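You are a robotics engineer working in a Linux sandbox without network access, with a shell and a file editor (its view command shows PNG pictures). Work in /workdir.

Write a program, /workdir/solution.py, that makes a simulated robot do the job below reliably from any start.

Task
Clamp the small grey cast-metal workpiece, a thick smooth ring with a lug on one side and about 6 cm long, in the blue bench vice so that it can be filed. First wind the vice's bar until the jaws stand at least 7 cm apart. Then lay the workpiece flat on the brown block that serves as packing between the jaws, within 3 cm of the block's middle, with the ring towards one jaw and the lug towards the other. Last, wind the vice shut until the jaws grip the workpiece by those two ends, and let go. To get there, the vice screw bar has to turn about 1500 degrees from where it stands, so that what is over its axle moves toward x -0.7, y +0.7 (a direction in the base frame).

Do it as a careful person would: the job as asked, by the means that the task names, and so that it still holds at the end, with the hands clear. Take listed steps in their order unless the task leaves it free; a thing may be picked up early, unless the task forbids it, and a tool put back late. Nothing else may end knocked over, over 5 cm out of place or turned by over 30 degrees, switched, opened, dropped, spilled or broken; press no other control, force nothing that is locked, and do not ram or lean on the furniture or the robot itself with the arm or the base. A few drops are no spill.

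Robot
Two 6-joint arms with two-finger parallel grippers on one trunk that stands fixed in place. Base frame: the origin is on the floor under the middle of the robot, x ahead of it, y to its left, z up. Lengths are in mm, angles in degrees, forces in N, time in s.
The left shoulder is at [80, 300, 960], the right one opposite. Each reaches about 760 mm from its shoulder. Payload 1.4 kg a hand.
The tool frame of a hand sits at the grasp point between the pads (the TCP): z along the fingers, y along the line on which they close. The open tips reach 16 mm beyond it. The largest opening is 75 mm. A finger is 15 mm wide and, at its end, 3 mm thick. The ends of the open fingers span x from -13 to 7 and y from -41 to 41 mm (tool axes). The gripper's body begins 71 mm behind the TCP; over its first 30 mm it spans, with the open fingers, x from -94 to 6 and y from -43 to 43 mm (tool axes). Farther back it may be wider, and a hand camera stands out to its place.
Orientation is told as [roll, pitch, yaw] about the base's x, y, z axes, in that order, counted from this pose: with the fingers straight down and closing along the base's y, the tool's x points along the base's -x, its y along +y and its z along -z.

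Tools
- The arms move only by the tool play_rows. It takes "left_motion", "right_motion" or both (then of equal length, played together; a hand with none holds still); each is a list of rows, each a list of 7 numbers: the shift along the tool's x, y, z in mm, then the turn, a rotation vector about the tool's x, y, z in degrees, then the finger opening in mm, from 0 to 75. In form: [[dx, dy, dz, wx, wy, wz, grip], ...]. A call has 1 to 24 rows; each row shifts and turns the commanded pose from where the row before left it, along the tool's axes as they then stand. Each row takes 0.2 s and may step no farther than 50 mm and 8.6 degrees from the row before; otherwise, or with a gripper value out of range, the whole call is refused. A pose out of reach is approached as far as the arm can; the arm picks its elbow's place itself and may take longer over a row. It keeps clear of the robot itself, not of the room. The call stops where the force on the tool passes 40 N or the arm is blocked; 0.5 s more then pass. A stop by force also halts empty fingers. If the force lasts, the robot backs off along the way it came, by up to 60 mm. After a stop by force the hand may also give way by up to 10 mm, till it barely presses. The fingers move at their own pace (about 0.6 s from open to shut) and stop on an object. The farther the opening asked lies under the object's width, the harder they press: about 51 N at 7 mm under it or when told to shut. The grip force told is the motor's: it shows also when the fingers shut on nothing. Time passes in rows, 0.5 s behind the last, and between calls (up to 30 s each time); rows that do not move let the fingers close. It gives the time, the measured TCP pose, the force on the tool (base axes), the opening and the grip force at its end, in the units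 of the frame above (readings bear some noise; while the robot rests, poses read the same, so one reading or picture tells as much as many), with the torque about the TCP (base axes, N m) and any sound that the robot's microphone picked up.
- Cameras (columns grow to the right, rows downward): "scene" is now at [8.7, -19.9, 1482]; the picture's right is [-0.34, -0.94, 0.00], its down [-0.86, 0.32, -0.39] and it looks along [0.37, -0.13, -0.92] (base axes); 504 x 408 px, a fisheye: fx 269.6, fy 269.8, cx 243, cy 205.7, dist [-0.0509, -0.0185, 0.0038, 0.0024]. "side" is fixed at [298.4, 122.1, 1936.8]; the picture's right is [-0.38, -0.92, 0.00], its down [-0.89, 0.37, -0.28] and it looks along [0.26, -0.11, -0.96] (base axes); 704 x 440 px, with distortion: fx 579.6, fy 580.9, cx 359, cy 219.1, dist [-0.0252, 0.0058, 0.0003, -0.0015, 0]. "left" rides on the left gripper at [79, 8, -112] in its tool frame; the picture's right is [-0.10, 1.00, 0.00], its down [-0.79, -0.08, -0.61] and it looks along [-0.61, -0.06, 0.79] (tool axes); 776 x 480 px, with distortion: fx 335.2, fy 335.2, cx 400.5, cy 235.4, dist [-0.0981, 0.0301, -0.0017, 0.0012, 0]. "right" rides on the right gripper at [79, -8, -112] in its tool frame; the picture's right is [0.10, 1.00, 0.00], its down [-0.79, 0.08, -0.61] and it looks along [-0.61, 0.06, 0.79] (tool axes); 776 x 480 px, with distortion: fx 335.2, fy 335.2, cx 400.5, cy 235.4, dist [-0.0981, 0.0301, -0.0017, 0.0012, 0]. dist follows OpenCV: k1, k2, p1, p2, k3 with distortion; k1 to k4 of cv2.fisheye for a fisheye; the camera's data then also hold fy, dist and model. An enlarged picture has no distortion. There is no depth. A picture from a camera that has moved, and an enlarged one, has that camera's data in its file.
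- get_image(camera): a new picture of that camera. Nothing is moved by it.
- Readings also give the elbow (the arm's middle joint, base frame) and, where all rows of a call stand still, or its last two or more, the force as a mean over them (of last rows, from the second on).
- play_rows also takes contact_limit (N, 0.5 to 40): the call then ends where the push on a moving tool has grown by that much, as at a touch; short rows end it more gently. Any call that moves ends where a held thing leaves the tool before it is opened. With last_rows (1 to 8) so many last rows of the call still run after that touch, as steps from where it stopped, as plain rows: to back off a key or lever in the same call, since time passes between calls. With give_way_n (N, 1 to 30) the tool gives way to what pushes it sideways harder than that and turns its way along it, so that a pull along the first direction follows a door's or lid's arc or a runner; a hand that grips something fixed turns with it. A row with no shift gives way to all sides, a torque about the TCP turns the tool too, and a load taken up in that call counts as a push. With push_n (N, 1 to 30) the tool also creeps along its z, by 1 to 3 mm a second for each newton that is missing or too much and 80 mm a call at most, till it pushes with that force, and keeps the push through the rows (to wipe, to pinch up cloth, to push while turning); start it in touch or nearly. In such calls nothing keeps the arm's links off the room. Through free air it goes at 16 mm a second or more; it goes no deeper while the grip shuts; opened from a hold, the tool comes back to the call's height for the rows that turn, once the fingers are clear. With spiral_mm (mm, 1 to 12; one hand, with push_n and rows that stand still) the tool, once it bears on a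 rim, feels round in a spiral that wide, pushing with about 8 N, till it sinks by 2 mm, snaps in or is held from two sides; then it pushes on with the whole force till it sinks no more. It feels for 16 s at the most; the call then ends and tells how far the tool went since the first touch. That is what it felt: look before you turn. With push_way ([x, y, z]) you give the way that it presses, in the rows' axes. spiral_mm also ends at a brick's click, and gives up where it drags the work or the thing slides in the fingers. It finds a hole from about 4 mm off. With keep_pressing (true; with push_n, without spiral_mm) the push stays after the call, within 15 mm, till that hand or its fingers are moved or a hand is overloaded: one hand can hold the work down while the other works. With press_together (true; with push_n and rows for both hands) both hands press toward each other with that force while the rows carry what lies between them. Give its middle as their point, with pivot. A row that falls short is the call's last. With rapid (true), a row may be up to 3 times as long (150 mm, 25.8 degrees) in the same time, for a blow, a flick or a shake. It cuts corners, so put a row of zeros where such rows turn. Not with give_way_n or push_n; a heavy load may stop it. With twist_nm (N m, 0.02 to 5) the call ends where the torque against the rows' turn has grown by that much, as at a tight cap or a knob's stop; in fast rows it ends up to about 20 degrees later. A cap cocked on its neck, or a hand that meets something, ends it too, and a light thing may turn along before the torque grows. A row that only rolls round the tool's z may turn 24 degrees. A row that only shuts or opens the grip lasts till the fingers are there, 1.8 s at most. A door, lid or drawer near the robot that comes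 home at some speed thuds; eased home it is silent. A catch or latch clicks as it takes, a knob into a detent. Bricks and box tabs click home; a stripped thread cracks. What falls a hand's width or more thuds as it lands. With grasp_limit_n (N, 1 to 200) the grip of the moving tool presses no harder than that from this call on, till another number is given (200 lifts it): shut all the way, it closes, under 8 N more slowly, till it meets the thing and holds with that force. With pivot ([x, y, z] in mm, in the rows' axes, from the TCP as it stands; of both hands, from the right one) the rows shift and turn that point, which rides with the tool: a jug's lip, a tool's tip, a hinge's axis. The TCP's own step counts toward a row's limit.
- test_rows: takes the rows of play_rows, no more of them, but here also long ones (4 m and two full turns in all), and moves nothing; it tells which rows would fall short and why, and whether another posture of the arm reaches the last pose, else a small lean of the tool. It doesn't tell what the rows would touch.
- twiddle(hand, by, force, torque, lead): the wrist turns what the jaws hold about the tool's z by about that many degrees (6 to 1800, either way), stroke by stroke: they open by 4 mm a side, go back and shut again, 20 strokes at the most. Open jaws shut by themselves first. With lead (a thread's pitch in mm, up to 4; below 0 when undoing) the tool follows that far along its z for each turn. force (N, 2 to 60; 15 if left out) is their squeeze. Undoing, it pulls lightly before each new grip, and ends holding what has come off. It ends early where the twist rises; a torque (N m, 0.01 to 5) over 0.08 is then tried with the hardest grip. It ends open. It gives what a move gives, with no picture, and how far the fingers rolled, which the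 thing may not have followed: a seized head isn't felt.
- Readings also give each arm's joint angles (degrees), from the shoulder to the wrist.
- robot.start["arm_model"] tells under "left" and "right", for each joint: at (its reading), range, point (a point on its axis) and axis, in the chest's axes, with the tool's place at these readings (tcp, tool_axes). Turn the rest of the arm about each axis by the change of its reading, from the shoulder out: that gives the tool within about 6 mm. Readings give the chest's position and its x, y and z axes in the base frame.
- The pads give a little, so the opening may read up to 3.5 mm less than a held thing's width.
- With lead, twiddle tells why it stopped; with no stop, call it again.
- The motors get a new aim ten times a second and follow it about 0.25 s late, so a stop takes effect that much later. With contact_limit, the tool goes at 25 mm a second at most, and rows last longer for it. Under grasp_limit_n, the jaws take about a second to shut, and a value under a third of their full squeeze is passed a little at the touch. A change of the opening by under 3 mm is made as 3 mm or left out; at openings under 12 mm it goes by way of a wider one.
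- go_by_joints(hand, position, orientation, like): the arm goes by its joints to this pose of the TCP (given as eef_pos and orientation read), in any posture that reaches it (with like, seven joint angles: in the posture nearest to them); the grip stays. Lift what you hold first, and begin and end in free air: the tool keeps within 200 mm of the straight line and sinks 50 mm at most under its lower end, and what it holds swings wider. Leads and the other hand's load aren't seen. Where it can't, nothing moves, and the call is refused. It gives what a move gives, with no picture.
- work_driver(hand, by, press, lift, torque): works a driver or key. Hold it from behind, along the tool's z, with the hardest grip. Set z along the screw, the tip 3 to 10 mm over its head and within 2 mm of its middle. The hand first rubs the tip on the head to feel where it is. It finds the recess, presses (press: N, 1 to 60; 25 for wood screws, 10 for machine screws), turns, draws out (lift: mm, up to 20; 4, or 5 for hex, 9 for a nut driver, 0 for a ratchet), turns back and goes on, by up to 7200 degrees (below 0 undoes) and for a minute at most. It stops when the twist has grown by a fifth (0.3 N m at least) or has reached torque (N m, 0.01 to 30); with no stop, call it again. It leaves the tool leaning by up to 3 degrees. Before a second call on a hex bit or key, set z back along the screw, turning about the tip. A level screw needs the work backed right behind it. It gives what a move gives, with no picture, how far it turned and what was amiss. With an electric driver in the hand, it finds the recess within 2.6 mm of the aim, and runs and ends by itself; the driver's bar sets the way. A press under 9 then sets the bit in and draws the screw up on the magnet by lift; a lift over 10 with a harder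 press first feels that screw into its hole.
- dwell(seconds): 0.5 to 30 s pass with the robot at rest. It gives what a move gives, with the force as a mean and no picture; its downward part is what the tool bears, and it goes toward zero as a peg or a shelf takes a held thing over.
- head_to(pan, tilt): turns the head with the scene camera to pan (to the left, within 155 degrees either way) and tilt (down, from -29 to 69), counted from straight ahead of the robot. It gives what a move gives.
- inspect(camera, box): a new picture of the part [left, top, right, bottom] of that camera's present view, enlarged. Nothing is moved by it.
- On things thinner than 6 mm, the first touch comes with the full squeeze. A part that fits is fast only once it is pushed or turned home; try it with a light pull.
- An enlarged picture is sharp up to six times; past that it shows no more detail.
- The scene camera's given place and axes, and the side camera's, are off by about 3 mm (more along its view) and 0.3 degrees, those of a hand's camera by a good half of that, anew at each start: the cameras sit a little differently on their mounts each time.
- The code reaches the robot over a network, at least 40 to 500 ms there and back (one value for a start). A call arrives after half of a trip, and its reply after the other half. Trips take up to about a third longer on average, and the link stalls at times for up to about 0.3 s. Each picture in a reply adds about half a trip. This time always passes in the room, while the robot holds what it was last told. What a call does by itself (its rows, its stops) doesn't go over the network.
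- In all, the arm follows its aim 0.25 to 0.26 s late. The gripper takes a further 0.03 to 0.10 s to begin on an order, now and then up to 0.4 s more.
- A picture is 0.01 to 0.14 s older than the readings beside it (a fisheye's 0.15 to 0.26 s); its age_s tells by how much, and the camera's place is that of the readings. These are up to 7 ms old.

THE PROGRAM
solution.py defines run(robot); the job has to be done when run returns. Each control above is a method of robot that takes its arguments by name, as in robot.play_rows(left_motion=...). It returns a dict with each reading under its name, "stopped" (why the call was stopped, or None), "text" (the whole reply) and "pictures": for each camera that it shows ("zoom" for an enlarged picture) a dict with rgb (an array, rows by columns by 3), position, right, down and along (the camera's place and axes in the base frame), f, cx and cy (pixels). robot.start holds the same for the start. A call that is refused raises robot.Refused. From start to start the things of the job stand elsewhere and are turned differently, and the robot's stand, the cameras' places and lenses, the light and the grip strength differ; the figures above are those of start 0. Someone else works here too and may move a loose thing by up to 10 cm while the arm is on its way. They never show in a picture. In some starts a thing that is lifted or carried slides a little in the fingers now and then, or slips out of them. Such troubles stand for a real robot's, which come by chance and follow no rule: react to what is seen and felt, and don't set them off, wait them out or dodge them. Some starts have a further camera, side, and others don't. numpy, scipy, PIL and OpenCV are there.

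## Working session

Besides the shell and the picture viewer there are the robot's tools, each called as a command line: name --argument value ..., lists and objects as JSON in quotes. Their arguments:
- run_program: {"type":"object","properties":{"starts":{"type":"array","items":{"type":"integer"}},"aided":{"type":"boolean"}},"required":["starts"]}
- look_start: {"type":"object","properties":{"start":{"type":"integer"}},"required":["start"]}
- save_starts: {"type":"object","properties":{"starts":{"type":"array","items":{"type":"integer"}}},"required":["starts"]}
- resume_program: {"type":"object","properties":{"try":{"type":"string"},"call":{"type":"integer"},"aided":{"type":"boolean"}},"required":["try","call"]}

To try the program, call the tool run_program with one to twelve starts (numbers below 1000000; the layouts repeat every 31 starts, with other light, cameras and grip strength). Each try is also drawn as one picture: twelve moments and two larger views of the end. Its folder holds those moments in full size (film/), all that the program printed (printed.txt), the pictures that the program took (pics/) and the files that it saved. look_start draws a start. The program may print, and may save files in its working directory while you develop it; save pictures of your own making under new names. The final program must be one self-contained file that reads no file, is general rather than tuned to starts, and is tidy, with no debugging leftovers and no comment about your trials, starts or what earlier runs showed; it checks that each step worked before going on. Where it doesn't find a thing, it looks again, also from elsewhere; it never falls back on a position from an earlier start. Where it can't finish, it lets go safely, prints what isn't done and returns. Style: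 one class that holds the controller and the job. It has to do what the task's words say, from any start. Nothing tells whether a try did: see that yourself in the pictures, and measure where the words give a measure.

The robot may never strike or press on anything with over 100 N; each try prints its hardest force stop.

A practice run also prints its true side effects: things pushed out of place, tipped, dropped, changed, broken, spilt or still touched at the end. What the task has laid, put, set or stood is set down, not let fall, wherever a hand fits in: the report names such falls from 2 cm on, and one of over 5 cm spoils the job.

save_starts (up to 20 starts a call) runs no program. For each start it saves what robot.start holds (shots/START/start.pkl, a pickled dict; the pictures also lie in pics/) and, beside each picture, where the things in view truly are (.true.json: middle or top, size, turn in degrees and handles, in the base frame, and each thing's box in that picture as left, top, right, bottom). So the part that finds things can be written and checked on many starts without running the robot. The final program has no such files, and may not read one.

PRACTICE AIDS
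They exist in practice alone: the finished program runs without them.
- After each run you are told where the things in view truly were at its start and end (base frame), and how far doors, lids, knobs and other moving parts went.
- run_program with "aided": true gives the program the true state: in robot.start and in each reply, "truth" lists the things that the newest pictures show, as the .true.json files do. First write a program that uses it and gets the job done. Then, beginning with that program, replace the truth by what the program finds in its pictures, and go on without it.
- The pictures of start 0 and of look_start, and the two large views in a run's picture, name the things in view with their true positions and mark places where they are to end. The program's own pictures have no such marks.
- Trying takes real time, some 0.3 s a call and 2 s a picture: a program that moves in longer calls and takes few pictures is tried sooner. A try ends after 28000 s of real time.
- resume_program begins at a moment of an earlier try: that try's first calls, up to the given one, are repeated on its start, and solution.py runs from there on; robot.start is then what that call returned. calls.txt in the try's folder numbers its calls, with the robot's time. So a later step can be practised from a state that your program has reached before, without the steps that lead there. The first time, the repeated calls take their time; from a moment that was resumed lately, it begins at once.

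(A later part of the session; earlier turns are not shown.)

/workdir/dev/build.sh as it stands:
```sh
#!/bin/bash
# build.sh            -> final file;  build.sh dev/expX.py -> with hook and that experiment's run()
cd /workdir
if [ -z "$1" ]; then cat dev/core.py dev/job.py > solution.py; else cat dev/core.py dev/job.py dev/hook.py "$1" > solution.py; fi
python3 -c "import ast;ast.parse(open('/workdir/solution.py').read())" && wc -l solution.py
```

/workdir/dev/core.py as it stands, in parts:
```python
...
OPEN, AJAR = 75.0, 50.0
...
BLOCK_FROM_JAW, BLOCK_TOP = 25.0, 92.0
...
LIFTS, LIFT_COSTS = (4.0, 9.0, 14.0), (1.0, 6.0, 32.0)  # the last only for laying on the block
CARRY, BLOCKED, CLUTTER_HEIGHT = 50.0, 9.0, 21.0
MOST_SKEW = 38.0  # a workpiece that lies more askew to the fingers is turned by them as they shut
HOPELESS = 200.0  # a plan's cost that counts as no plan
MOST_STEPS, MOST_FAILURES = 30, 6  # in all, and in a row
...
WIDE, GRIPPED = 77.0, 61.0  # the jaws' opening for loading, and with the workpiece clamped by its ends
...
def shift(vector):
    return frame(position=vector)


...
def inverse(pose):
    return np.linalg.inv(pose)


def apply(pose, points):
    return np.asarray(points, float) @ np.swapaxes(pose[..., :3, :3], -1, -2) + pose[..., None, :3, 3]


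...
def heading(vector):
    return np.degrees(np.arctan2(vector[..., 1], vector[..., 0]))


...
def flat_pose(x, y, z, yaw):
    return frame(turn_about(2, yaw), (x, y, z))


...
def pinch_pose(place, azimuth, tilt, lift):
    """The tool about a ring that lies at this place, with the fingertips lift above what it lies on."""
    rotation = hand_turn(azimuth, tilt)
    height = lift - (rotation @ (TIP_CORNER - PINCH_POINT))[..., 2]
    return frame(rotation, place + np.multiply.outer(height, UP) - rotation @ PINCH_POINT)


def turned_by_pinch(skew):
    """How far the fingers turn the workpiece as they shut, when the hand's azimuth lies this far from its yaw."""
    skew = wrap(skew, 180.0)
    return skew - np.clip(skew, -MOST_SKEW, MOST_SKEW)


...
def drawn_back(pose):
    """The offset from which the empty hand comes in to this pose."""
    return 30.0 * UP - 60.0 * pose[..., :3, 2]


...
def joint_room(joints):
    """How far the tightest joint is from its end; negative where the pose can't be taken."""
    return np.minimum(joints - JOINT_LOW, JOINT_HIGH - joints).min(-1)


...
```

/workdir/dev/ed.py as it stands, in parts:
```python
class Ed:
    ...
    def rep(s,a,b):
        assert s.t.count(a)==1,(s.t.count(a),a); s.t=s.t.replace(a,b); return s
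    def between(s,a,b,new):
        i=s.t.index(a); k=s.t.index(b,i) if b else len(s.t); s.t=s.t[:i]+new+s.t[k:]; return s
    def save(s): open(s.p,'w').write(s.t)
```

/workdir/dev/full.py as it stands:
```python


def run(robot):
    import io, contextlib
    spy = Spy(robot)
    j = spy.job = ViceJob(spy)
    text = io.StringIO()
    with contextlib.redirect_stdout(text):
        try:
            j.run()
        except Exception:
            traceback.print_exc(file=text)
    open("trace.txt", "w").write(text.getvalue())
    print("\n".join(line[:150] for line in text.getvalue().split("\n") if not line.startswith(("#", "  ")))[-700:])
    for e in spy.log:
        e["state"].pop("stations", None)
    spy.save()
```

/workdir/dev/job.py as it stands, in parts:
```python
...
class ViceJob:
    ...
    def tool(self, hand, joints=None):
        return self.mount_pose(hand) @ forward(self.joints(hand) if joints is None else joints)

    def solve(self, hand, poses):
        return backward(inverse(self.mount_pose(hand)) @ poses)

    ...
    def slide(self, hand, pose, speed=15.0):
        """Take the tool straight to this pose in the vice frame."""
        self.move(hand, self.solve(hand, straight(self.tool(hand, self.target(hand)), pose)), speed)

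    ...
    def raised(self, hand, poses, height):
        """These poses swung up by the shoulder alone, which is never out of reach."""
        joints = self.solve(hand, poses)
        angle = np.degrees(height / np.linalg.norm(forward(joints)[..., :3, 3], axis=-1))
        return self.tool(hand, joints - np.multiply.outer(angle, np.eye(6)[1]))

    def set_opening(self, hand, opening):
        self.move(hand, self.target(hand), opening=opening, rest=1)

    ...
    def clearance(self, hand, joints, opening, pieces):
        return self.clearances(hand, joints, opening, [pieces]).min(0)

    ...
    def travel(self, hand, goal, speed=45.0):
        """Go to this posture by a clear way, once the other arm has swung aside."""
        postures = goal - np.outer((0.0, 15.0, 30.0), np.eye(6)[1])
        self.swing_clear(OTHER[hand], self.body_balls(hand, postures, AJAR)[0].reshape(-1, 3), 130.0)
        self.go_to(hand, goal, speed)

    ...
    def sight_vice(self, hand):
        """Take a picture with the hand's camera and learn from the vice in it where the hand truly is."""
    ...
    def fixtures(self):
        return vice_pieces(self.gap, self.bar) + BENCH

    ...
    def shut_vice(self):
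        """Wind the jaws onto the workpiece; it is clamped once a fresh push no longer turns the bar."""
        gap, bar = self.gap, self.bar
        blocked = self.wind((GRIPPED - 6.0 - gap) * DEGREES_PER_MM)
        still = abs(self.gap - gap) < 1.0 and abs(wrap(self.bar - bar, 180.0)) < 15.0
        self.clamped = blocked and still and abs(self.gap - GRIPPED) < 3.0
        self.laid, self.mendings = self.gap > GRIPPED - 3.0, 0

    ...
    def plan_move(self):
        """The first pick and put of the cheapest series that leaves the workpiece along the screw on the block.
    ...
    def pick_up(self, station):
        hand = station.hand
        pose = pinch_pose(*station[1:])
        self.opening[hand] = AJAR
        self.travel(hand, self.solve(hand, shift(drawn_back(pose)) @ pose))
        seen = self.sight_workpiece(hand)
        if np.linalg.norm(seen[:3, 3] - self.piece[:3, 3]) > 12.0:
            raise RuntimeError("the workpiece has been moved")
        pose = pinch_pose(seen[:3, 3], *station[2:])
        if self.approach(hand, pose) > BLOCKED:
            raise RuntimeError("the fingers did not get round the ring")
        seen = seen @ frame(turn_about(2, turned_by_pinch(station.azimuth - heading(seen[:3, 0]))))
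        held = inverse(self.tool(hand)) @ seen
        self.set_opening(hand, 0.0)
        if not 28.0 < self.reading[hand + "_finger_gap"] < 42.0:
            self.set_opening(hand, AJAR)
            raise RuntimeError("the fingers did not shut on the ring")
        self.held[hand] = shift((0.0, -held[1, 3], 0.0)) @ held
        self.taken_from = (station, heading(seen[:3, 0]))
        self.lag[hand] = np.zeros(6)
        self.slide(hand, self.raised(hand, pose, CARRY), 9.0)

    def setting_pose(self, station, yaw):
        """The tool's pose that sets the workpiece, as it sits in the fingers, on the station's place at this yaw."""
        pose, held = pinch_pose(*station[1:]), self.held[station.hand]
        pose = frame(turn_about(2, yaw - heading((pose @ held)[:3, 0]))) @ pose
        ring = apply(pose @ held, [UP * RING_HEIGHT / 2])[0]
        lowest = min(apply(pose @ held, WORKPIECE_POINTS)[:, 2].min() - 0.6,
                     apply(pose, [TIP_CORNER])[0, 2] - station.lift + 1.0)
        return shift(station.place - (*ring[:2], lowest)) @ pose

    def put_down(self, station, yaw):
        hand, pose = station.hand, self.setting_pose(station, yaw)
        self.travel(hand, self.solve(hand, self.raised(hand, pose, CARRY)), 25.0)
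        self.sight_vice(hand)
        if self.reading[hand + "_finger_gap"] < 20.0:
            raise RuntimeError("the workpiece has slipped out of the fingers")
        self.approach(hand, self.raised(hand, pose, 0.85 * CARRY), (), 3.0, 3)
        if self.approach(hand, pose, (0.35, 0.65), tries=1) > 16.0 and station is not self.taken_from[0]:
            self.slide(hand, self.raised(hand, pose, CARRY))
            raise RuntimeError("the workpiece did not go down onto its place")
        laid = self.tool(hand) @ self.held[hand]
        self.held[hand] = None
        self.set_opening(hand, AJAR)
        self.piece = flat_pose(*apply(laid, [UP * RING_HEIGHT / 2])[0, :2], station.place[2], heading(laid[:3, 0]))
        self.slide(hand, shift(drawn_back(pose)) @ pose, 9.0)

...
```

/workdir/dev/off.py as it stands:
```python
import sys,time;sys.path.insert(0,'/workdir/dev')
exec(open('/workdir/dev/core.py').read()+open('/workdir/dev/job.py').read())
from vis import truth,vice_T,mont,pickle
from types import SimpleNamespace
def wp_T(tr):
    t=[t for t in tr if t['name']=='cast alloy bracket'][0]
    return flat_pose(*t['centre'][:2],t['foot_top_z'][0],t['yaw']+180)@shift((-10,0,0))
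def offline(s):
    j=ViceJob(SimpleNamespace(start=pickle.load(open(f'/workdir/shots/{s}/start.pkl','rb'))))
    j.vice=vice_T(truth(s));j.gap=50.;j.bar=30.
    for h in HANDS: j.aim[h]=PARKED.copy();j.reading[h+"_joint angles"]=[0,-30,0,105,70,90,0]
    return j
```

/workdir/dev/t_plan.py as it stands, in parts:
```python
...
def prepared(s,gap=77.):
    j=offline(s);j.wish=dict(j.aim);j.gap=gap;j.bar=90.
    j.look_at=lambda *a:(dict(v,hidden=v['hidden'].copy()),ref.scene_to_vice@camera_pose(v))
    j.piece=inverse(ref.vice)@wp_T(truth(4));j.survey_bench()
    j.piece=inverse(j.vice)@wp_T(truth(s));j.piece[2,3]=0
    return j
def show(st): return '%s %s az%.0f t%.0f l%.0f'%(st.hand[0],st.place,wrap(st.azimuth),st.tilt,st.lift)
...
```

```bash
cd /workdir && cp dev/final_041.py solution.py && cat dev/core.py dev/job.py | diff - dev/final_041.py && echo same && cat dev/ed.py && cat dev/t_nudge.py | head -40
```

```text
same
class Ed:
    def __init__(s,p): s.p='/workdir/dev/'+p; s.t=open(s.p).read()
    def rep(s,a,b):
        assert s.t.count(a)==1,(s.t.count(a),a); s.t=s.t.replace(a,b); return s
    def between(s,a,b,new):
        i=s.t.index(a); k=s.t.index(b,i) if b else len(s.t); s.t=s.t[:i]+new+s.t[k:]; return s
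    def save(s): open(s.p,'w').write(s.t)
from t_plan import *
for s,sense,y in ((7,1,14),(8,1,14),(11,1,14),(18,1,14),(23,1,0),(25,1,14),(29,1,14),(17,-1,14),(24,-1,14)):
    j=prepared(s);out='L%2d'%s
    for e in (10,-10,17,-17,35,-35,70):
        j.piece=flat_pose(-56 if sense>0 else -36,y,92,e+90*(1-sense))
        try:
            h,p,w=j.plan_nudge();out+=' | %s az%3.0f t%2.0f l%1.0f'%(h[0],heading(p[:3,2]),np.degrees(np.arccos(-p[2,2])),apply(p,[TIP_CORNER])[0,2]-92)
        except RuntimeError: out+=' |      none     '
    print(out)
```

```bash
cd /workdir && grep -n -E "^(True|False)|measure_vice|approach" runs/047_start358873/printed.txt | cut -c1-200; grep push_bar runs/047_start358873/printed.txt | sed -n 9,36p | cut -c1-130
```

```text
5:#118 t=243 approach: [ 0.6, -0.1, -2.3, 0.2, 0.4, -0.1], push, [-1. , -0.1, 0.7], true, [-37.2, 5.3, 92. , 170. , 18. , 0. ]
33:#149 t=300 measure_vice: 60.5, 51.0, [3560.6, 59.3]
34:False True 60.52978453043908 [-22.4   5.9  92.  169.   19.    1. ]
39:#157 t=315 approach: [ 0.6, -0.4, 1.9, -0.1, -0.3, -0.1], push, [ 0.5, -0.3, 0.2], true, [-22.4, 5.9, 92. , 169. , 19. , 1. ]
50:#171 t=340 measure_vice: 59.9, 19.5, [3529.1, 58.8]
51:False True 59.870934632523955 [-22.7   4.7  91.  166.   20.    2. ]
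56:#178 t=354 approach: [-0.1, 0.1, -0. , -0.1, 0.1, -0.1], push, [-2.4, 0.3, 0.7], true, [-22.7, 4.7, 91. , 166. , 20. , 2. ]
66:#191 t=378 measure_vice: 59.0, 169.5, [3500.3, 58.3]
67:False True 59.00728464139918 [-22.5   4.   91.  162.   21.    2. ]
68:#193 t=378 measure_vice: 59.0, 169.5, [3500.3, 58.3]
#128 t=264 push_bar: by -100 ff -0.17 felt -0.20 finger -469 bar -306 gap 66.6 R 57 x 1.8, [3925.8, 65.4], [ 3.9, -1.3, -4.2]
#129 t=267 push_bar: by -100 ff -0.19 felt -0.22 finger -564 bar -401 gap 65.0 R 52 x 0.9, [3830.2, 63.8], [ 0.4, 4.8, -0.4]
#130 t=268 push_bar: by -32 ff -0.20 felt -0.13 finger -599 bar -436 gap 64.4 R 61 x 1.7, [3800.2, 63.3], [1.8, 2.9, 0.8]
#131 t=270 push_bar: by -32 ff -0.17 felt -0.16 finger -630 bar -467 gap 63.9 R 60 x -0.1, [3769.5, 62.8], [0.3, 2.2, 2.7]
#132 t=271 push_bar: by -32 ff -0.16 felt -0.18 finger -654 bar -491 gap 63.5 R 60 x -1.4, [3745.1, 62.4], [-0.2, 0.8, 3.6]
#133 t=273 push_bar: by -32 ff -0.17 felt -0.16 finger -680 bar -517 gap 63.0 R 55 x -1.7, [3720.5, 62.0], [ 0.2, -0.8, 3.4]
#134 t=274 push_bar: by -32 ff -0.16 felt -0.13 finger -708 bar -545 gap 62.6 R 56 x -2.2, [3695.3, 61.6], [ 1.8, -1.8, 2.5]
#135 t=276 push_bar: by -32 ff -0.15 felt -0.14 finger -739 bar -576 gap 62.1 R 63 x -1.6, [3667.1, 61.1], [ 3.3, -2.6, 0.9]
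#136 t=277 push_bar: by -32 ff -0.14 felt -0.13 finger -769 bar -606 gap 61.6 R 65 x -1.0, [3636.5, 60.6], [ 2.5, -2.3, -0.8]
#137 t=279 push_bar: by -32 ff -0.14 felt -0.17 finger -795 bar -632 gap 61.1 R 64 x -1.7, [3609.0, 60.1], [ 3.9, -1.8, -2.3]
#138 t=280 push_bar: by -32 ff -0.16 felt -0.19 finger -818 bar -655 gap 60.7 R 61 x 1.0, [3579.3, 59.7], [ 3.6, -1.4, -3.4]
#139 t=282 push_bar: by -32 ff -0.17 felt -0.25 finger -827 bar -664 gap 60.6 R 59 x 1.6, [3569.6, 59.5], [ 5.7, -0.8, -4.7]
#140 t=283 push_bar: by -32 ff -0.21 felt -0.31 finger -830 bar -667 gap 60.5 R 58 x 1.6, [3567.6, 59.5], [ 4.5, 1.2, -5.3]
#141 t=285 push_bar: by -32 ff -0.26 felt -0.39 finger -831 bar -668 gap 60.5 R 58 x 1.6, [3565.6, 59.4], [ 5.2, 1.7, -6.5]
#142 t=287 push_bar: by -32 ff -0.32 felt -0.45 finger -833 bar -670 gap 60.5 R 58 x 1.6, [3563.7, 59.4], [ 5.1, 2.5, -7.4]
#143 t=289 push_bar: by -32 ff -0.39 felt -0.48 finger -834 bar -671 gap 60.5 R 57 x 1.9, [3562.1, 59.4], [ 5.5, 3. , -7.8]
#144 t=290 push_bar: by -32 ff -0.42 felt -0.53 finger -836 bar -673 gap 60.4 R 57 x 1.8, [3560.8, 59.3], [ 4.9, 4.1, -8.3]
#145 t=293 push_bar: by 0 ff 0.00 felt -0.10 finger -833 bar -673 gap 60.4 R 62 x 0.8, [3560.6, 59.3], [-0.8, 1. , -1.4]
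#146 t=294 push_bar: by 35 ff 0.00 felt 0.04 finger -806 bar -673 gap 60.4 R 63 x 0.4, [3560.6, 59.3], [-2.8, 0.7, 0.7]
#159 t=318 push_bar: by -73 ff -0.00 felt -0.03 finger 75 bar 231 gap 60.5 R 63 x -0.4, [3560.6, 59.3], [-1.4, -0.1, 0.5]
#160 t=320 push_bar: by -32 ff -0.02 felt -0.11 finger 62 bar 225 gap 60.4 R 62 x 0.5, [3560.5, 59.3], [-3.7, -0.4, 1.8]
#161 t=322 push_bar: by -32 ff -0.06 felt -0.23 finger 61 bar 224 gap 60.4 R 61 x 0.2, [3560.5, 59.3], [-1.1, -2.9, 2.8]
#162 t=323 push_bar: by -32 ff -0.15 felt -0.32 finger 60 bar 223 gap 60.4 R 61 x 0.1, [3559.5, 59.3], [-0. , -3.7, 3.9]
#163 t=325 push_bar: by -32 ff -0.23 felt -0.40 finger 56 bar 219 gap 60.3 R 61 x 0.6, [3557.4, 59.3], [ 0.8, -4.5, 4.9]
#164 t=327 push_bar: by -32 ff -0.32 felt -0.51 finger 54 bar 217 gap 60.3 R 60 x 0.9, [3555.0, 59.3], [ 2.3, -5.9, 6.2]
#165 t=329 push_bar: by -32 ff -0.41 felt -0.51 finger 37 bar 200 gap 60.0 R 59 x 1.2, [3539.4, 59.0], [ 2.5, -5.8, 6.8]
#166 t=330 push_bar: by -32 ff -0.42 felt -0.54 finger 29 bar 192 gap 59.9 R 57 x 1.2, [3531.9, 58.9], [ 4.5, -8.1, 5. ]
#167 t=332 push_bar: by 0 ff 0.00 felt -0.04 finger 32 bar 192 gap 59.9 R 58 x 0.2, [3529.1, 58.8], [-1.5, -0.2, 1.1]
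```

```bash
cd /workdir/dev && cat t_plan.py | head -40
```

```text
from off import *
np.set_printoptions(precision=0,suppress=True,linewidth=200)
L=pickle.load(open('/workdir/runs/008_start4/log.pkl','rb'));e=L[-1]
ref=offline(4);vars(ref).update({k:v for k,v in e['state'].items() if k in('vice','scene_to_vice','gap','bar')})
v=view_of(e['reply']['pictures']['zoom'])
def prepared(s,gap=77.):
    j=offline(s);j.wish=dict(j.aim);j.gap=gap;j.bar=90.
    j.look_at=lambda *a:(dict(v,hidden=v['hidden'].copy()),ref.scene_to_vice@camera_pose(v))
    j.piece=inverse(ref.vice)@wp_T(truth(4));j.survey_bench()
    j.piece=inverse(j.vice)@wp_T(truth(s));j.piece[2,3]=0
    return j
def show(st): return '%s %s az%.0f t%.0f l%.0f'%(st.hand[0],st.place,wrap(st.azimuth),st.tilt,st.lift)
if __name__=='__main__':
  for s in [int(a) for a in sys.argv[1:]] or range(31):
    j=prepared(s);t=time.time();out=[]
    print(s,'yaw %.0f'%heading(j.piece[:3,0]),end=' ')
    for k in range(5):
        pick,put,yaw,cost,st=j.plan_move()
        if k==0: print('best stage',j.stages[st.argmin()],st.min().round(),'%.1fs'%(time.time()-t))
        if not np.isfinite(cost):
            print('    none')
            if k: break
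            j.piece=flat_pose(*j.stages[st.argmin()],heading(j.piece[:3,0]));continue
        print('    %.0f:'%cost,show(pick),'->',show(put),'yaw',yaw)
        j.piece=flat_pose(*put.place,yaw)
        if put.place[2] and yaw%180==0: break
```

```bash
cd /workdir/dev && python3 - <<'EOF'
from ed import Ed
Ed('core.py').rep('''CARRY, BLOCKED, CLUTTER_HEIGHT = 50.0, 9.0, 21.0
''','''CARRY, BLOCKED, CLUTTER_HEIGHT = 50.0, 9.0, 21.0
LOOKOUT_TILT = 57.0  # with more lean, the hand's camera is level with the jaws and sees too little of them
''').rep('''def turned_by_pinch(skew):''','''def lookout(station):
    """The station as it is taken for a look at the vice."""
    on_block = station.place[2] > BLOCK_TOP / 2
    return station._replace(tilt=min(station.tilt, LOOKOUT_TILT)) if on_block else station


def turned_by_pinch(skew):''').save()
Ed('job.py').rep('''        hand = station.hand
        pose = pinch_pose(*station[1:])
        self.opening[hand] = AJAR
''','''        hand, pose = station.hand, pinch_pose(*lookout(station)[1:])
        self.opening[hand] = AJAR
''').between('''        if not 28.0 < self.reading[hand + "_finger_gap"] < 42.0:''','''    def setting_pose''','''        width = self.reading[hand + "_finger_gap"]
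        if 28.0 < width < 42.0:
            self.held[hand] = shift((0.0, -held[1, 3], 0.0)) @ held
            self.taken_from = (station, heading(seen[:3, 0]))
        elif width > 2.0:
            self.set_opening(hand, width + 10.0)  # any wider would sweep the workpiece away
        self.lag[hand] = np.zeros(6)
        self.slide(hand, self.raised(hand, pose, CARRY), 9.0)
        if self.held[hand] is None:
            raise RuntimeError("the fingers did not shut on the ring")

''').rep('''        self.travel(hand, self.solve(hand, self.raised(hand, pose, CARRY)), 25.0)
        self.sight_vice(hand)
''','''        self.travel(hand, self.solve(hand, self.raised(hand, self.setting_pose(lookout(station), yaw), CARRY)), 25.0)
        self.sight_vice(hand)
''').rep('''        """Wind the jaws onto the workpiece; it is clamped once a fresh push no longer turns the bar."""
''','''        """Wind the jaws onto the workpiece; it is clamped once a fresh push no longer turns the bar.

        One that could not be laid quite straight gets no second push, which would twist it out.
        """
''').rep('''        self.clamped = blocked and still and abs(self.gap - GRIPPED) < 3.0
''','''        self.clamped = blocked and (still or self.mendings > 2) and abs(self.gap - GRIPPED) < 3.0
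''').save()
EOF
cat > t_look.py <<'EOF'
from t_plan import *
for s in (17,24,5,10,27,0):
    j=prepared(s)
    for k in range(5):
        pick,put,yaw,cost,st=j.plan_move()
        if not np.isfinite(cost):
            j.piece=flat_pose(*j.stages[st.argmin()],heading(j.piece[:3,0]));continue
        if put.place[2]: break
        j.piece=flat_pose(*put.place,yaw)
    h=put.hand
    j.held[h]=inverse(pinch_pose(*pick[1:]))@j.piece
    for stn in (put,lookout(put)):
        q=j.solve(h,j.raised(h,j.setting_pose(stn,yaw),CARRY));T=j.tool(h,q)
        print(s,show(stn),'tcp',T[:3,3],'cam',apply(T,[(79,-8,-112)])[0],'clear %.0f'%j.clearance(h,q,36.,j.fixtures()),'room %.1f'%joint_room(q),q)
    j.held[h]=None
    for stn in (put._replace(lift=9),lookout(put._replace(lift=9))):
        p=pinch_pose(*stn[1:]);q=j.solve(h,shift(drawn_back(p))@p);T=j.tool(h,q)
        print('   pick','tcp',T[:3,3],'cam',apply(T,[(79,-8,-112)])[0],'clear %.0f'%j.clearance(h,q,50.,j.fixtures()),'room %.1f'%joint_room(q),q)
EOF
OMP_NUM_THREADS=1 python3 t_look.py
```

```text
17 r [-28.  14.  92.] az0 t63 l9 tcp [-38.  15. 161.] cam [-172.    7.  133.] clear 11 room 12.7 [ 18.  56.  34.  25. -23. -13.]
17 r [-28.  14.  92.] az0 t57 l9 tcp [-50.  22. 157.] cam [-186.   13.  143.] clear 13 room 0.0 [ 19.  60.  22.  39. -22. -15.]
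   pick tcp [-89.  14. 171.] cam [-225.    6.  152.] clear 35 room 29.6 [ 16.  43.  51.  26. -26. -14.]
   pick tcp [-88.  15. 177.] cam [-224.    7.  171.] clear 39 room 0.0 [ 17.  56.  22.  48. -23. -16.]
24 r [-28.  14.  92.] az0 t63 l9 tcp [-38.  15. 161.] cam [-172.    7.  133.] clear 11 room 12.5 [ 18.  56.  34.  25. -23. -13.]
24 r [-28.  14.  92.] az0 t57 l9 tcp [-50.  22. 157.] cam [-187.   13.  143.] clear 13 room 0.0 [ 19.  60.  22.  39. -22. -15.]
   pick tcp [-89.  14. 171.] cam [-225.    6.  152.] clear 35 room 29.5 [ 16.  43.  51.  26. -26. -14.]
   pick tcp [-88.  15. 176.] cam [-225.    7.  171.] clear 39 room 0.0 [ 17.  56.  22.  48. -23. -16.]
5 l [-28.  14.  92.] az-30 t55 l9 tcp [-37.  19. 163.] cam [-159.   81.  152.] clear 11 room 17.2 [-33.  50.  39.  31.  -2.  -2.]
5 l [-28.  14.  92.] az-30 t55 l9 tcp [-37.  19. 163.] cam [-159.   81.  152.] clear 11 room 17.2 [-33.  50.  39.  31.  -2.  -2.]
   pick tcp [-77.  42. 180.] cam [-199.  103.  179.] clear 42 room 28.3 [-33.  40.  50.  35.  -3.  -2.]
   pick tcp [-77.  42. 180.] cam [-199.  103.  179.] clear 42 room 28.3 [-33.  40.  50.  35.  -3.  -2.]
10 r [-28.   0.  92.] az10 t50 l4 tcp [-38.  -3. 161.] cam [-171.  -35.  160.] clear 12 room 64.1 [22. 19. 86. 20.  9.  8.]
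10 r [-28.   0.  92.] az10 t50 l4 tcp [-38.  -3. 161.] cam [-171.  -35.  160.] clear 12 room 64.1 [22. 19. 86. 20.  9.  8.]
   pick tcp [-80.  -9. 185.] cam [-213.  -41.  196.] clear 46 room 55.2 [23. 14. 84. 33. 10.  9.]
   pick tcp [-80.  -9. 185.] cam [-213.  -41.  196.] clear 46 room 55.2 [23. 14. 84. 33. 10.  9.]
27 r [-28.   0.  92.] az0 t55 l4 tcp [-38.  -1. 161.] cam [-174.   -9.  149.] clear 11 room 53.3 [22. 29. 75. 18. 18. 13.]
27 r [-28.   0.  92.] az0 t55 l4 tcp [-38.  -1. 161.] cam [-174.   -9.  149.] clear 11 room 53.3 [22. 29. 75. 18. 18. 13.]
   pick tcp [-84.  -0. 180.] cam [-221.   -8.  179.] clear 42 room 54.7 [25. 23. 76. 29. 20. 15.]
   pick tcp [-84.  -0. 180.] cam [-221.   -8.  179.] clear 42 room 54.7 [25. 23. 76. 29. 20. 15.]
0 r [-28.   0.  92.] az-10 t59 l9 tcp [-38.   2. 162.] cam [-173.   18.  142.] clear 11 room 31.1 [29. 44. 53. 20. -5. -3.]
0 r [-28.   0.  92.] az-10 t57 l9 tcp [-38.   2. 162.] cam [-173.   18.  147.] clear 11 room 25.3 [30. 47. 47. 25. -4. -3.]
   pick tcp [-86.  10. 176.] cam [-222.   26.  166.] clear 39 room 41.8 [29. 34. 64. 24. -5. -3.]
   pick tcp [-85.  10. 178.] cam [-221.   26.  173.] clear 40 room 36.0 [29. 37. 58. 29. -5. -3.]
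```

```bash
cd /workdir && dev/build.sh /workdir/dev/full.py && cat dev/t_sum.py
```

```text
1756 solution.py
import glob,re,sys
for f in sorted(glob.glob('/workdir/runs/%s_*/trace.txt'%sys.argv[1]),key=lambda f:int(f.split('start')[1].split('/')[0])):
    s=int(f.split('start')[1].split('/')[0]);out=[]
    num=lambda s:[float(x) for x in re.findall(r'-?\d+\.\d*',s)]
    for l in open(f):
        if 'find_workpiece' in l:
            v=num(l.split('find_workpiece:')[1]);out.append('%s(%.0f,%.0f,%.0f)'%('B' if v[2]>50 else '',v[0],v[1],v[3]))
        elif 'put_down' in l: out.append('put')
        elif ' drag:' in l: out.append('drag')
        elif 'measure_vice' in l:
            v=num(l.split('measure_vice:')[1]);out.append('g%.1f/%.0f'%(v[0],v[1]))
        elif not l.startswith(('#','  ')): out.append('['+l.strip().split(': ')[-1][:50]+']')
        elif 'STOP' in l: out.append(l.strip()[:60])
    print(s,'L%d'%(s%31),' '.join(out))
```

run_program --starts '[802483,358873,544,575,606,551,582,613]' --aided true

```text
start 802483: the program ran to its end; ended at 260 s after 166 calls; force stops 0; side effects: none; picture: runs/048_start802483/film.png
truly, at the start (base frame, mm): vice screw bar middle [633.0, -103.0, 914.0], turned to 3000.0 degrees (shut 0.0, open 200.0); cast alloy bracket middle [755.0, 211.0, 877.0], turned -7.0 degrees; sanding block middle [701.0, -34.0, 945.0], turned -45.0 degrees; front wheel axle middle [510.0, 240.0, 878.0], turned 45.0 degrees; greasy drive sprocket middle [552.0, 283.0, 873.0], turned -45.0 degrees; axle nut middle [575.0, 175.0, 878.0], turned 45.0 degrees; kitchen scale tare button middle [692.0, 360.0, 887.0], slid to -0.0 (shut 0.0, open 2.0); kitchen scale middle [714.0, 460.0, 877.0], turned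 -45.0 degrees; round engine cover middle [536.0, 627.0, 877.0], turned -25.0 degrees; vice jaw middle [686.0, -50.0, 938.0], slid to 50.0 (shut 0.0, open 80.0)
truly, at the end (base frame, mm): vice screw bar middle [626.0, -109.0, 914.0], turned to 3533.0 degrees (shut 0.0, open 200.0); cast alloy bracket middle [681.0, -18.0, 969.0], turned 45.0 degrees; sanding block middle [696.0, -40.0, 945.0], turned -45.0 degrees; front wheel axle middle [510.0, 240.0, 878.0], turned 45.0 degrees; greasy drive sprocket middle [552.0, 283.0, 873.0], turned -45.0 degrees; axle nut middle [575.0, 175.0, 878.0], turned 45.0 degrees
truly, parts that move: vice screw bar turns from 0 (shut) to 200 (open) degrees: 3000 at the start, 3000 to 4489.6 on the way, 3533 at the end; kitchen scale tare button slides from 0 (shut) to 2 (open) mm: -0 at the start, -0 to -0 on the way, -0 at the end; vice jaw slides from 0 (shut) to 80 (open) mm: 50 at the start, 50 to 74.8 on the way, 58.9 at the end; bench grinder switch turns from -7 (shut) to 7 (open) degrees: -7 at the start, -7 to -7 on the way, -7 at the end; bench grinder wheels turns from 0 (shut) to 180 (open) degrees: 0 at the start, 0 to 0 on the way, 0 at the end
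The workpiece is clamped in the vice.

start 358873: the program ran to its end; ended at 338 s after 173 calls; force stops 0; side effects: none; picture: runs/048_start358873/film.png
truly, at the start (base frame, mm): vice screw bar middle [633.0, -103.0, 914.0], turned to 3000.0 degrees (shut 0.0, open 200.0); cast alloy bracket middle [755.0, 211.0, 877.0], turned -7.0 degrees; sanding block middle [701.0, -34.0, 945.0], turned -45.0 degrees; front wheel axle middle [510.0, 240.0, 878.0], turned 45.0 degrees; greasy drive sprocket middle [552.0, 283.0, 873.0], turned -45.0 degrees; axle nut middle [575.0, 175.0, 878.0], turned 45.0 degrees; kitchen scale tare button middle [692.0, 360.0, 887.0], slid to -0.0 (shut 0.0, open 2.0); kitchen scale middle [714.0, 460.0, 877.0], turned -45.0 degrees; round engine cover middle [536.0, 627.0, 877.0], turned -25.0 degrees; vice jaw middle [686.0, -50.0, 938.0], slid to 50.0 (shut 0.0, open 80.0)
truly, at the end (base frame, mm): vice screw bar middle [626.0, -109.0, 914.0], turned to 3533.0 degrees (shut 0.0, open 200.0); cast alloy bracket middle [687.0, -24.0, 969.0], turned 45.0 degrees; sanding block middle [695.0, -40.0, 945.0], turned -45.0 degrees; front wheel axle middle [510.0, 240.0, 878.0], turned 45.0 degrees; greasy drive sprocket middle [552.0, 283.0, 873.0], turned -45.0 degrees; axle nut middle [575.0, 175.0, 878.0], turned 45.0 degrees; round engine cover middle [536.0, 627.0, 877.0], turned -25.0 degrees
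truly, parts that move: vice screw bar turns from 0 (shut) to 200 (open) degrees: 3000 at the start, 3000 to 4485.8 on the way, 3533 at the end; kitchen scale tare button slides from 0 (shut) to 2 (open) mm: -0 at the start, -0 to -0 on the way, -0 at the end; vice jaw slides from 0 (shut) to 80 (open) mm: 50 at the start, 50 to 74.8 on the way, 58.9 at the end; bench grinder switch turns from -7 (shut) to 7 (open) degrees: -7 at the start, -7 to -7 on the way, -7 at the end; bench grinder wheels turns from 0 (shut) to 180 (open) degrees: 0 at the start, 0 to 0 on the way, 0 at the end
The workpiece is clamped in the vice.

start 544: the program ran to its end; ended at 287 s after 173 calls; force stops 0; side effects: none; picture: runs/048_start544/film.png
truly, at the start (base frame, mm): vice screw bar middle [633.0, -103.0, 914.0], turned to 3000.0 degrees (shut 0.0, open 200.0); cast alloy bracket middle [755.0, 211.0, 877.0], turned -7.0 degrees; sanding block middle [701.0, -34.0, 945.0], turned -45.0 degrees; front wheel axle middle [510.0, 240.0, 878.0], turned 45.0 degrees; greasy drive sprocket middle [552.0, 283.0, 873.0], turned -45.0 degrees; axle nut middle [575.0, 175.0, 878.0], turned 45.0 degrees; kitchen scale tare button middle [692.0, 360.0, 887.0], slid to -0.0 (shut 0.0, open 2.0); kitchen scale middle [714.0, 460.0, 877.0], turned -45.0 degrees; round engine cover middle [536.0, 627.0, 877.0], turned -25.0 degrees; vice jaw middle [686.0, -50.0, 938.0], slid to 50.0 (shut 0.0, open 80.0)
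truly, at the end (base frame, mm): vice screw bar middle [626.0, -109.0, 914.0], turned to 3532.6 degrees (shut 0.0, open 200.0); cast alloy bracket middle [697.0, -34.0, 969.0], turned 45.0 degrees; sanding block middle [695.0, -40.0, 945.0], turned -44.0 degrees; front wheel axle middle [510.0, 240.0, 878.0], turned 45.0 degrees; greasy drive sprocket middle [552.0, 283.0, 873.0], turned -45.0 degrees; axle nut middle [575.0, 175.0, 878.0], turned 45.0 degrees; round engine cover middle [536.0, 627.0, 877.0], turned -25.0 degrees
truly, parts that move: vice screw bar turns from 0 (shut) to 200 (open) degrees: 3000 at the start, 3000 to 4487 on the way, 3532.6 at the end; kitchen scale tare button slides from 0 (shut) to 2 (open) mm: -0 at the start, -0 to -0 on the way, -0 at the end; vice jaw slides from 0 (shut) to 80 (open) mm: 50 at the start, 50 to 74.8 on the way, 58.9 at the end; bench grinder switch turns from -7 (shut) to 7 (open) degrees: -7 at the start, -7 to -7 on the way, -7 at the end; bench grinder wheels turns from 0 (shut) to 180 (open) degrees: 0 at the start, 0 to 0 on the way, 0 at the end
Trouble while laying the workpiece on the block: the workpiece lies out of reach on the block
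Trouble while laying the workpiece on the block: the workpiece lies out of reach on the block
The workpiece is clamped in the vice.

start 575: the program ran to its end; ended at 292 s after 177 calls; force stops 0; side effects: none; picture: runs/048_start575/film.png
truly, at the start (base frame, mm): vice screw bar middle [633.0, -103.0, 914.0], turned to 3000.0 degrees (shut 0.0, open 200.0); cast alloy bracket middle [755.0, 211.0, 877.0], turned -7.0 degrees; sanding block middle [701.0, -34.0, 945.0], turned -45.0 degrees; front wheel axle middle [510.0, 240.0, 878.0], turned 45.0 degrees; greasy drive sprocket middle [552.0, 283.0, 873.0], turned -45.0 degrees; axle nut middle [575.0, 175.0, 878.0], turned 45.0 degrees; kitchen scale tare button middle [692.0, 360.0, 887.0], slid to -0.0 (shut 0.0, open 2.0); kitchen scale middle [714.0, 460.0, 877.0], turned -45.0 degrees; round engine cover middle [536.0, 627.0, 877.0], turned -25.0 degrees; vice jaw middle [686.0, -50.0, 938.0], slid to 50.0 (shut 0.0, open 80.0)
truly, at the end (base frame, mm): vice screw bar middle [626.0, -109.0, 914.0], turned to 3533.2 degrees (shut 0.0, open 200.0); cast alloy bracket middle [695.0, -32.0, 969.0], turned 45.0 degrees; sanding block middle [695.0, -40.0, 945.0], turned -45.0 degrees; front wheel axle middle [510.0, 240.0, 878.0], turned 45.0 degrees; greasy drive sprocket middle [552.0, 283.0, 873.0], turned -45.0 degrees; axle nut middle [575.0, 175.0, 878.0], turned 45.0 degrees; round engine cover middle [536.0, 627.0, 877.0], turned -25.0 degrees
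truly, parts that move: vice screw bar turns from 0 (shut) to 200 (open) degrees: 3000 at the start, 3000 to 4485 on the way, 3533.2 at the end; kitchen scale tare button slides from 0 (shut) to 2 (open) mm: -0 at the start, -0 to -0 on the way, -0 at the end; vice jaw slides from 0 (shut) to 80 (open) mm: 50 at the start, 50 to 74.7 on the way, 58.9 at the end; bench grinder switch turns from -7 (shut) to 7 (open) degrees: -7 at the start, -7 to -7 on the way, -7 at the end; bench grinder wheels turns from 0 (shut) to 180 (open) degrees: 0 at the start, 0 to 0 on the way, 0 at the end
The workpiece is clamped in the vice.

start 606: the program ran to its end; ended at 262 s after 168 calls; force stops 0; side effects: none; picture: runs/048_start606/film.png
truly, at the start (base frame, mm): vice screw bar middle [633.0, -103.0, 914.0], turned to 3000.0 degrees (shut 0.0, open 200.0); cast alloy bracket middle [755.0, 211.0, 877.0], turned -7.0 degrees; sanding block middle [701.0, -34.0, 945.0], turned -45.0 degrees; front wheel axle middle [510.0, 240.0, 878.0], turned 45.0 degrees; greasy drive sprocket middle [552.0, 283.0, 873.0], turned -45.0 degrees; axle nut middle [575.0, 175.0, 878.0], turned 45.0 degrees; kitchen scale tare button middle [692.0, 360.0, 887.0], slid to -0.0 (shut 0.0, open 2.0); round engine cover middle [536.0, 627.0, 877.0], turned -25.0 degrees; kitchen scale middle [714.0, 460.0, 877.0], turned -45.0 degrees; vice jaw middle [686.0, -50.0, 938.0], slid to 50.0 (shut 0.0, open 80.0)
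truly, at the end (base frame, mm): vice screw bar middle [626.0, -109.0, 914.0], turned to 3533.5 degrees (shut 0.0, open 200.0); cast alloy bracket middle [685.0, -23.0, 969.0], turned 45.0 degrees; sanding block middle [695.0, -41.0, 945.0], turned -45.0 degrees; front wheel axle middle [510.0, 240.0, 878.0], turned 45.0 degrees; greasy drive sprocket middle [552.0, 283.0, 873.0], turned -45.0 degrees; axle nut middle [575.0, 175.0, 878.0], turned 45.0 degrees; round engine cover middle [536.0, 627.0, 877.0], turned -25.0 degrees
truly, parts that move: vice screw bar turns from 0 (shut) to 200 (open) degrees: 3000 at the start, 3000 to 4677.1 on the way, 3533.5 at the end; kitchen scale tare button slides from 0 (shut) to 2 (open) mm: -0 at the start, -0 to -0 on the way, -0 at the end; vice jaw slides from 0 (shut) to 80 (open) mm: 50 at the start, 50 to 78 on the way, 58.9 at the end; bench grinder switch turns from -7 (shut) to 7 (open) degrees: -7 at the start, -7 to -7 on the way, -7 at the end; bench grinder wheels turns from 0 (shut) to 180 (open) degrees: 0 at the start, 0 to 0 on the way, 0 at the end
The workpiece is clamped in the vice.

start 551: the program ran to its end; ended at 214 s after 143 calls; force stops 0; side effects: none; picture: runs/048_start551/film.png
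truly, at the start (base frame, mm): vice screw bar middle [633.0, -103.0, 914.0], turned to 3000.0 degrees (shut 0.0, open 200.0); cast alloy bracket middle [702.0, 147.0, 877.0], turned 68.0 degrees; sanding block middle [701.0, -34.0, 945.0], turned -45.0 degrees; front wheel axle middle [510.0, 240.0, 878.0], turned 45.0 degrees; greasy drive sprocket middle [552.0, 283.0, 873.0], turned -45.0 degrees; axle nut middle [575.0, 175.0, 878.0], turned 45.0 degrees; vice jaw middle [686.0, -50.0, 938.0], slid to 50.0 (shut 0.0, open 80.0); kitchen scale tare button middle [692.0, 360.0, 887.0], slid to -0.0 (shut 0.0, open 2.0); round engine cover middle [536.0, 627.0, 877.0], turned -25.0 degrees; kitchen scale middle [714.0, 460.0, 877.0], turned -45.0 degrees
truly, at the end (base frame, mm): vice screw bar middle [626.0, -109.0, 914.0], turned to 3533.2 degrees (shut 0.0, open 200.0); cast alloy bracket middle [690.0, -27.0, 969.0], turned 45.0 degrees; sanding block middle [695.0, -40.0, 945.0], turned -45.0 degrees; front wheel axle middle [510.0, 240.0, 878.0], turned 45.0 degrees; greasy drive sprocket middle [552.0, 283.0, 873.0], turned -45.0 degrees; axle nut middle [575.0, 175.0, 878.0], turned 45.0 degrees
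truly, parts that move: vice screw bar turns from 0 (shut) to 200 (open) degrees: 3000 at the start, 3000 to 4485.8 on the way, 3533.2 at the end; vice jaw slides from 0 (shut) to 80 (open) mm: 50 at the start, 50 to 74.8 on the way, 58.9 at the end; kitchen scale tare button slides from 0 (shut) to 2 (open) mm: -0 at the start, -0 to -0 on the way, -0 at the end; bench grinder switch turns from -7 (shut) to 7 (open) degrees: -7 at the start, -7 to -7 on the way, -7 at the end; bench grinder wheels turns from 0 (shut) to 180 (open) degrees: 0 at the start, 0 to 0 on the way, 0 at the end
The workpiece is clamped in the vice.

start 582: the program ran to its end; ended at 269 s after 164 calls; force stops 0; side effects: none; picture: runs/048_start582/film.png
truly, at the start (base frame, mm): vice screw bar middle [633.0, -103.0, 914.0], turned to 3000.0 degrees (shut 0.0, open 200.0); cast alloy bracket middle [702.0, 147.0, 877.0], turned 68.0 degrees; sanding block middle [701.0, -34.0, 945.0], turned -45.0 degrees; front wheel axle middle [510.0, 240.0, 878.0], turned 45.0 degrees; greasy drive sprocket middle [552.0, 283.0, 873.0], turned -45.0 degrees; axle nut middle [575.0, 175.0, 878.0], turned 45.0 degrees; vice jaw middle [686.0, -50.0, 938.0], slid to 50.0 (shut 0.0, open 80.0); kitchen scale tare button middle [692.0, 360.0, 887.0], slid to -0.0 (shut 0.0, open 2.0); round engine cover middle [536.0, 627.0, 877.0], turned -25.0 degrees; kitchen scale middle [714.0, 460.0, 877.0], turned -45.0 degrees
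truly, at the end (base frame, mm): vice screw bar middle [626.0, -109.0, 914.0], turned to 3533.1 degrees (shut 0.0, open 200.0); cast alloy bracket middle [693.0, -30.0, 969.0], turned 45.0 degrees; sanding block middle [696.0, -40.0, 945.0], turned -44.0 degrees; front wheel axle middle [510.0, 240.0, 878.0], turned 45.0 degrees; greasy drive sprocket middle [552.0, 283.0, 873.0], turned -45.0 degrees; axle nut middle [575.0, 175.0, 878.0], turned 45.0 degrees
truly, parts that move: vice screw bar turns from 0 (shut) to 200 (open) degrees: 3000 at the start, 3000 to 4482.8 on the way, 3533.1 at the end; vice jaw slides from 0 (shut) to 80 (open) mm: 50 at the start, 50 to 74.7 on the way, 58.9 at the end; kitchen scale tare button slides from 0 (shut) to 2 (open) mm: -0 at the start, -0 to -0 on the way, -0 at the end; bench grinder switch turns from -7 (shut) to 7 (open) degrees: -7 at the start, -7 to -7 on the way, -7 at the end; bench grinder wheels turns from 0 (shut) to 180 (open) degrees: 0 at the start, 0 to 0 on the way, 0 at the end
Trouble while laying the workpiece on the block: the workpiece lies out of reach on the block
The workpiece is clamped in the vice.

start 613: the program ran to its end; ended at 266 s after 150 calls; force stops 0; side effects: none; picture: runs/048_start613/film.png
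truly, at the start (base frame, mm): vice screw bar middle [633.0, -103.0, 914.0], turned to 3000.0 degrees (shut 0.0, open 200.0); cast alloy bracket middle [702.0, 147.0, 877.0], turned 68.0 degrees; sanding block middle [701.0, -34.0, 945.0], turned -45.0 degrees; front wheel axle middle [510.0, 240.0, 878.0], turned 45.0 degrees; greasy drive sprocket middle [552.0, 283.0, 873.0], turned -45.0 degrees; axle nut middle [575.0, 175.0, 878.0], turned 45.0 degrees; vice jaw middle [686.0, -50.0, 938.0], slid to 50.0 (shut 0.0, open 80.0); kitchen scale tare button middle [692.0, 360.0, 887.0], slid to -0.0 (shut 0.0, open 2.0); round engine cover middle [536.0, 627.0, 877.0], turned -25.0 degrees; kitchen scale middle [714.0, 460.0, 877.0], turned -45.0 degrees
truly, at the end (base frame, mm): vice screw bar middle [626.0, -109.0, 914.0], turned to 3533.2 degrees (shut 0.0, open 200.0); cast alloy bracket middle [692.0, -29.0, 969.0], turned 45.0 degrees; sanding block middle [695.0, -40.0, 945.0], turned -45.0 degrees; front wheel axle middle [510.0, 240.0, 878.0], turned 45.0 degrees; greasy drive sprocket middle [552.0, 283.0, 873.0], turned -45.0 degrees; axle nut middle [575.0, 175.0, 878.0], turned 45.0 degrees; round engine cover middle [536.0, 627.0, 877.0], turned -25.0 degrees
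truly, parts that move: vice screw bar turns from 0 (shut) to 200 (open) degrees: 3000 at the start, 3000 to 4486.9 on the way, 3533.2 at the end; vice jaw slides from 0 (shut) to 80 (open) mm: 50 at the start, 50 to 74.8 on the way, 58.9 at the end; kitchen scale tare button slides from 0 (shut) to 2 (open) mm: -0 at the start, -0 to -0 on the way, -0 at the end; bench grinder switch turns from -7 (shut) to 7 (open) degrees: -7 at the start, -7 to -7 on the way, -7 at the end; bench grinder wheels turns from 0 (shut) to 180 (open) degrees: 0 at the start, 0 to 0 on the way, 0 at the end
The workpiece is clamped in the vice.
```

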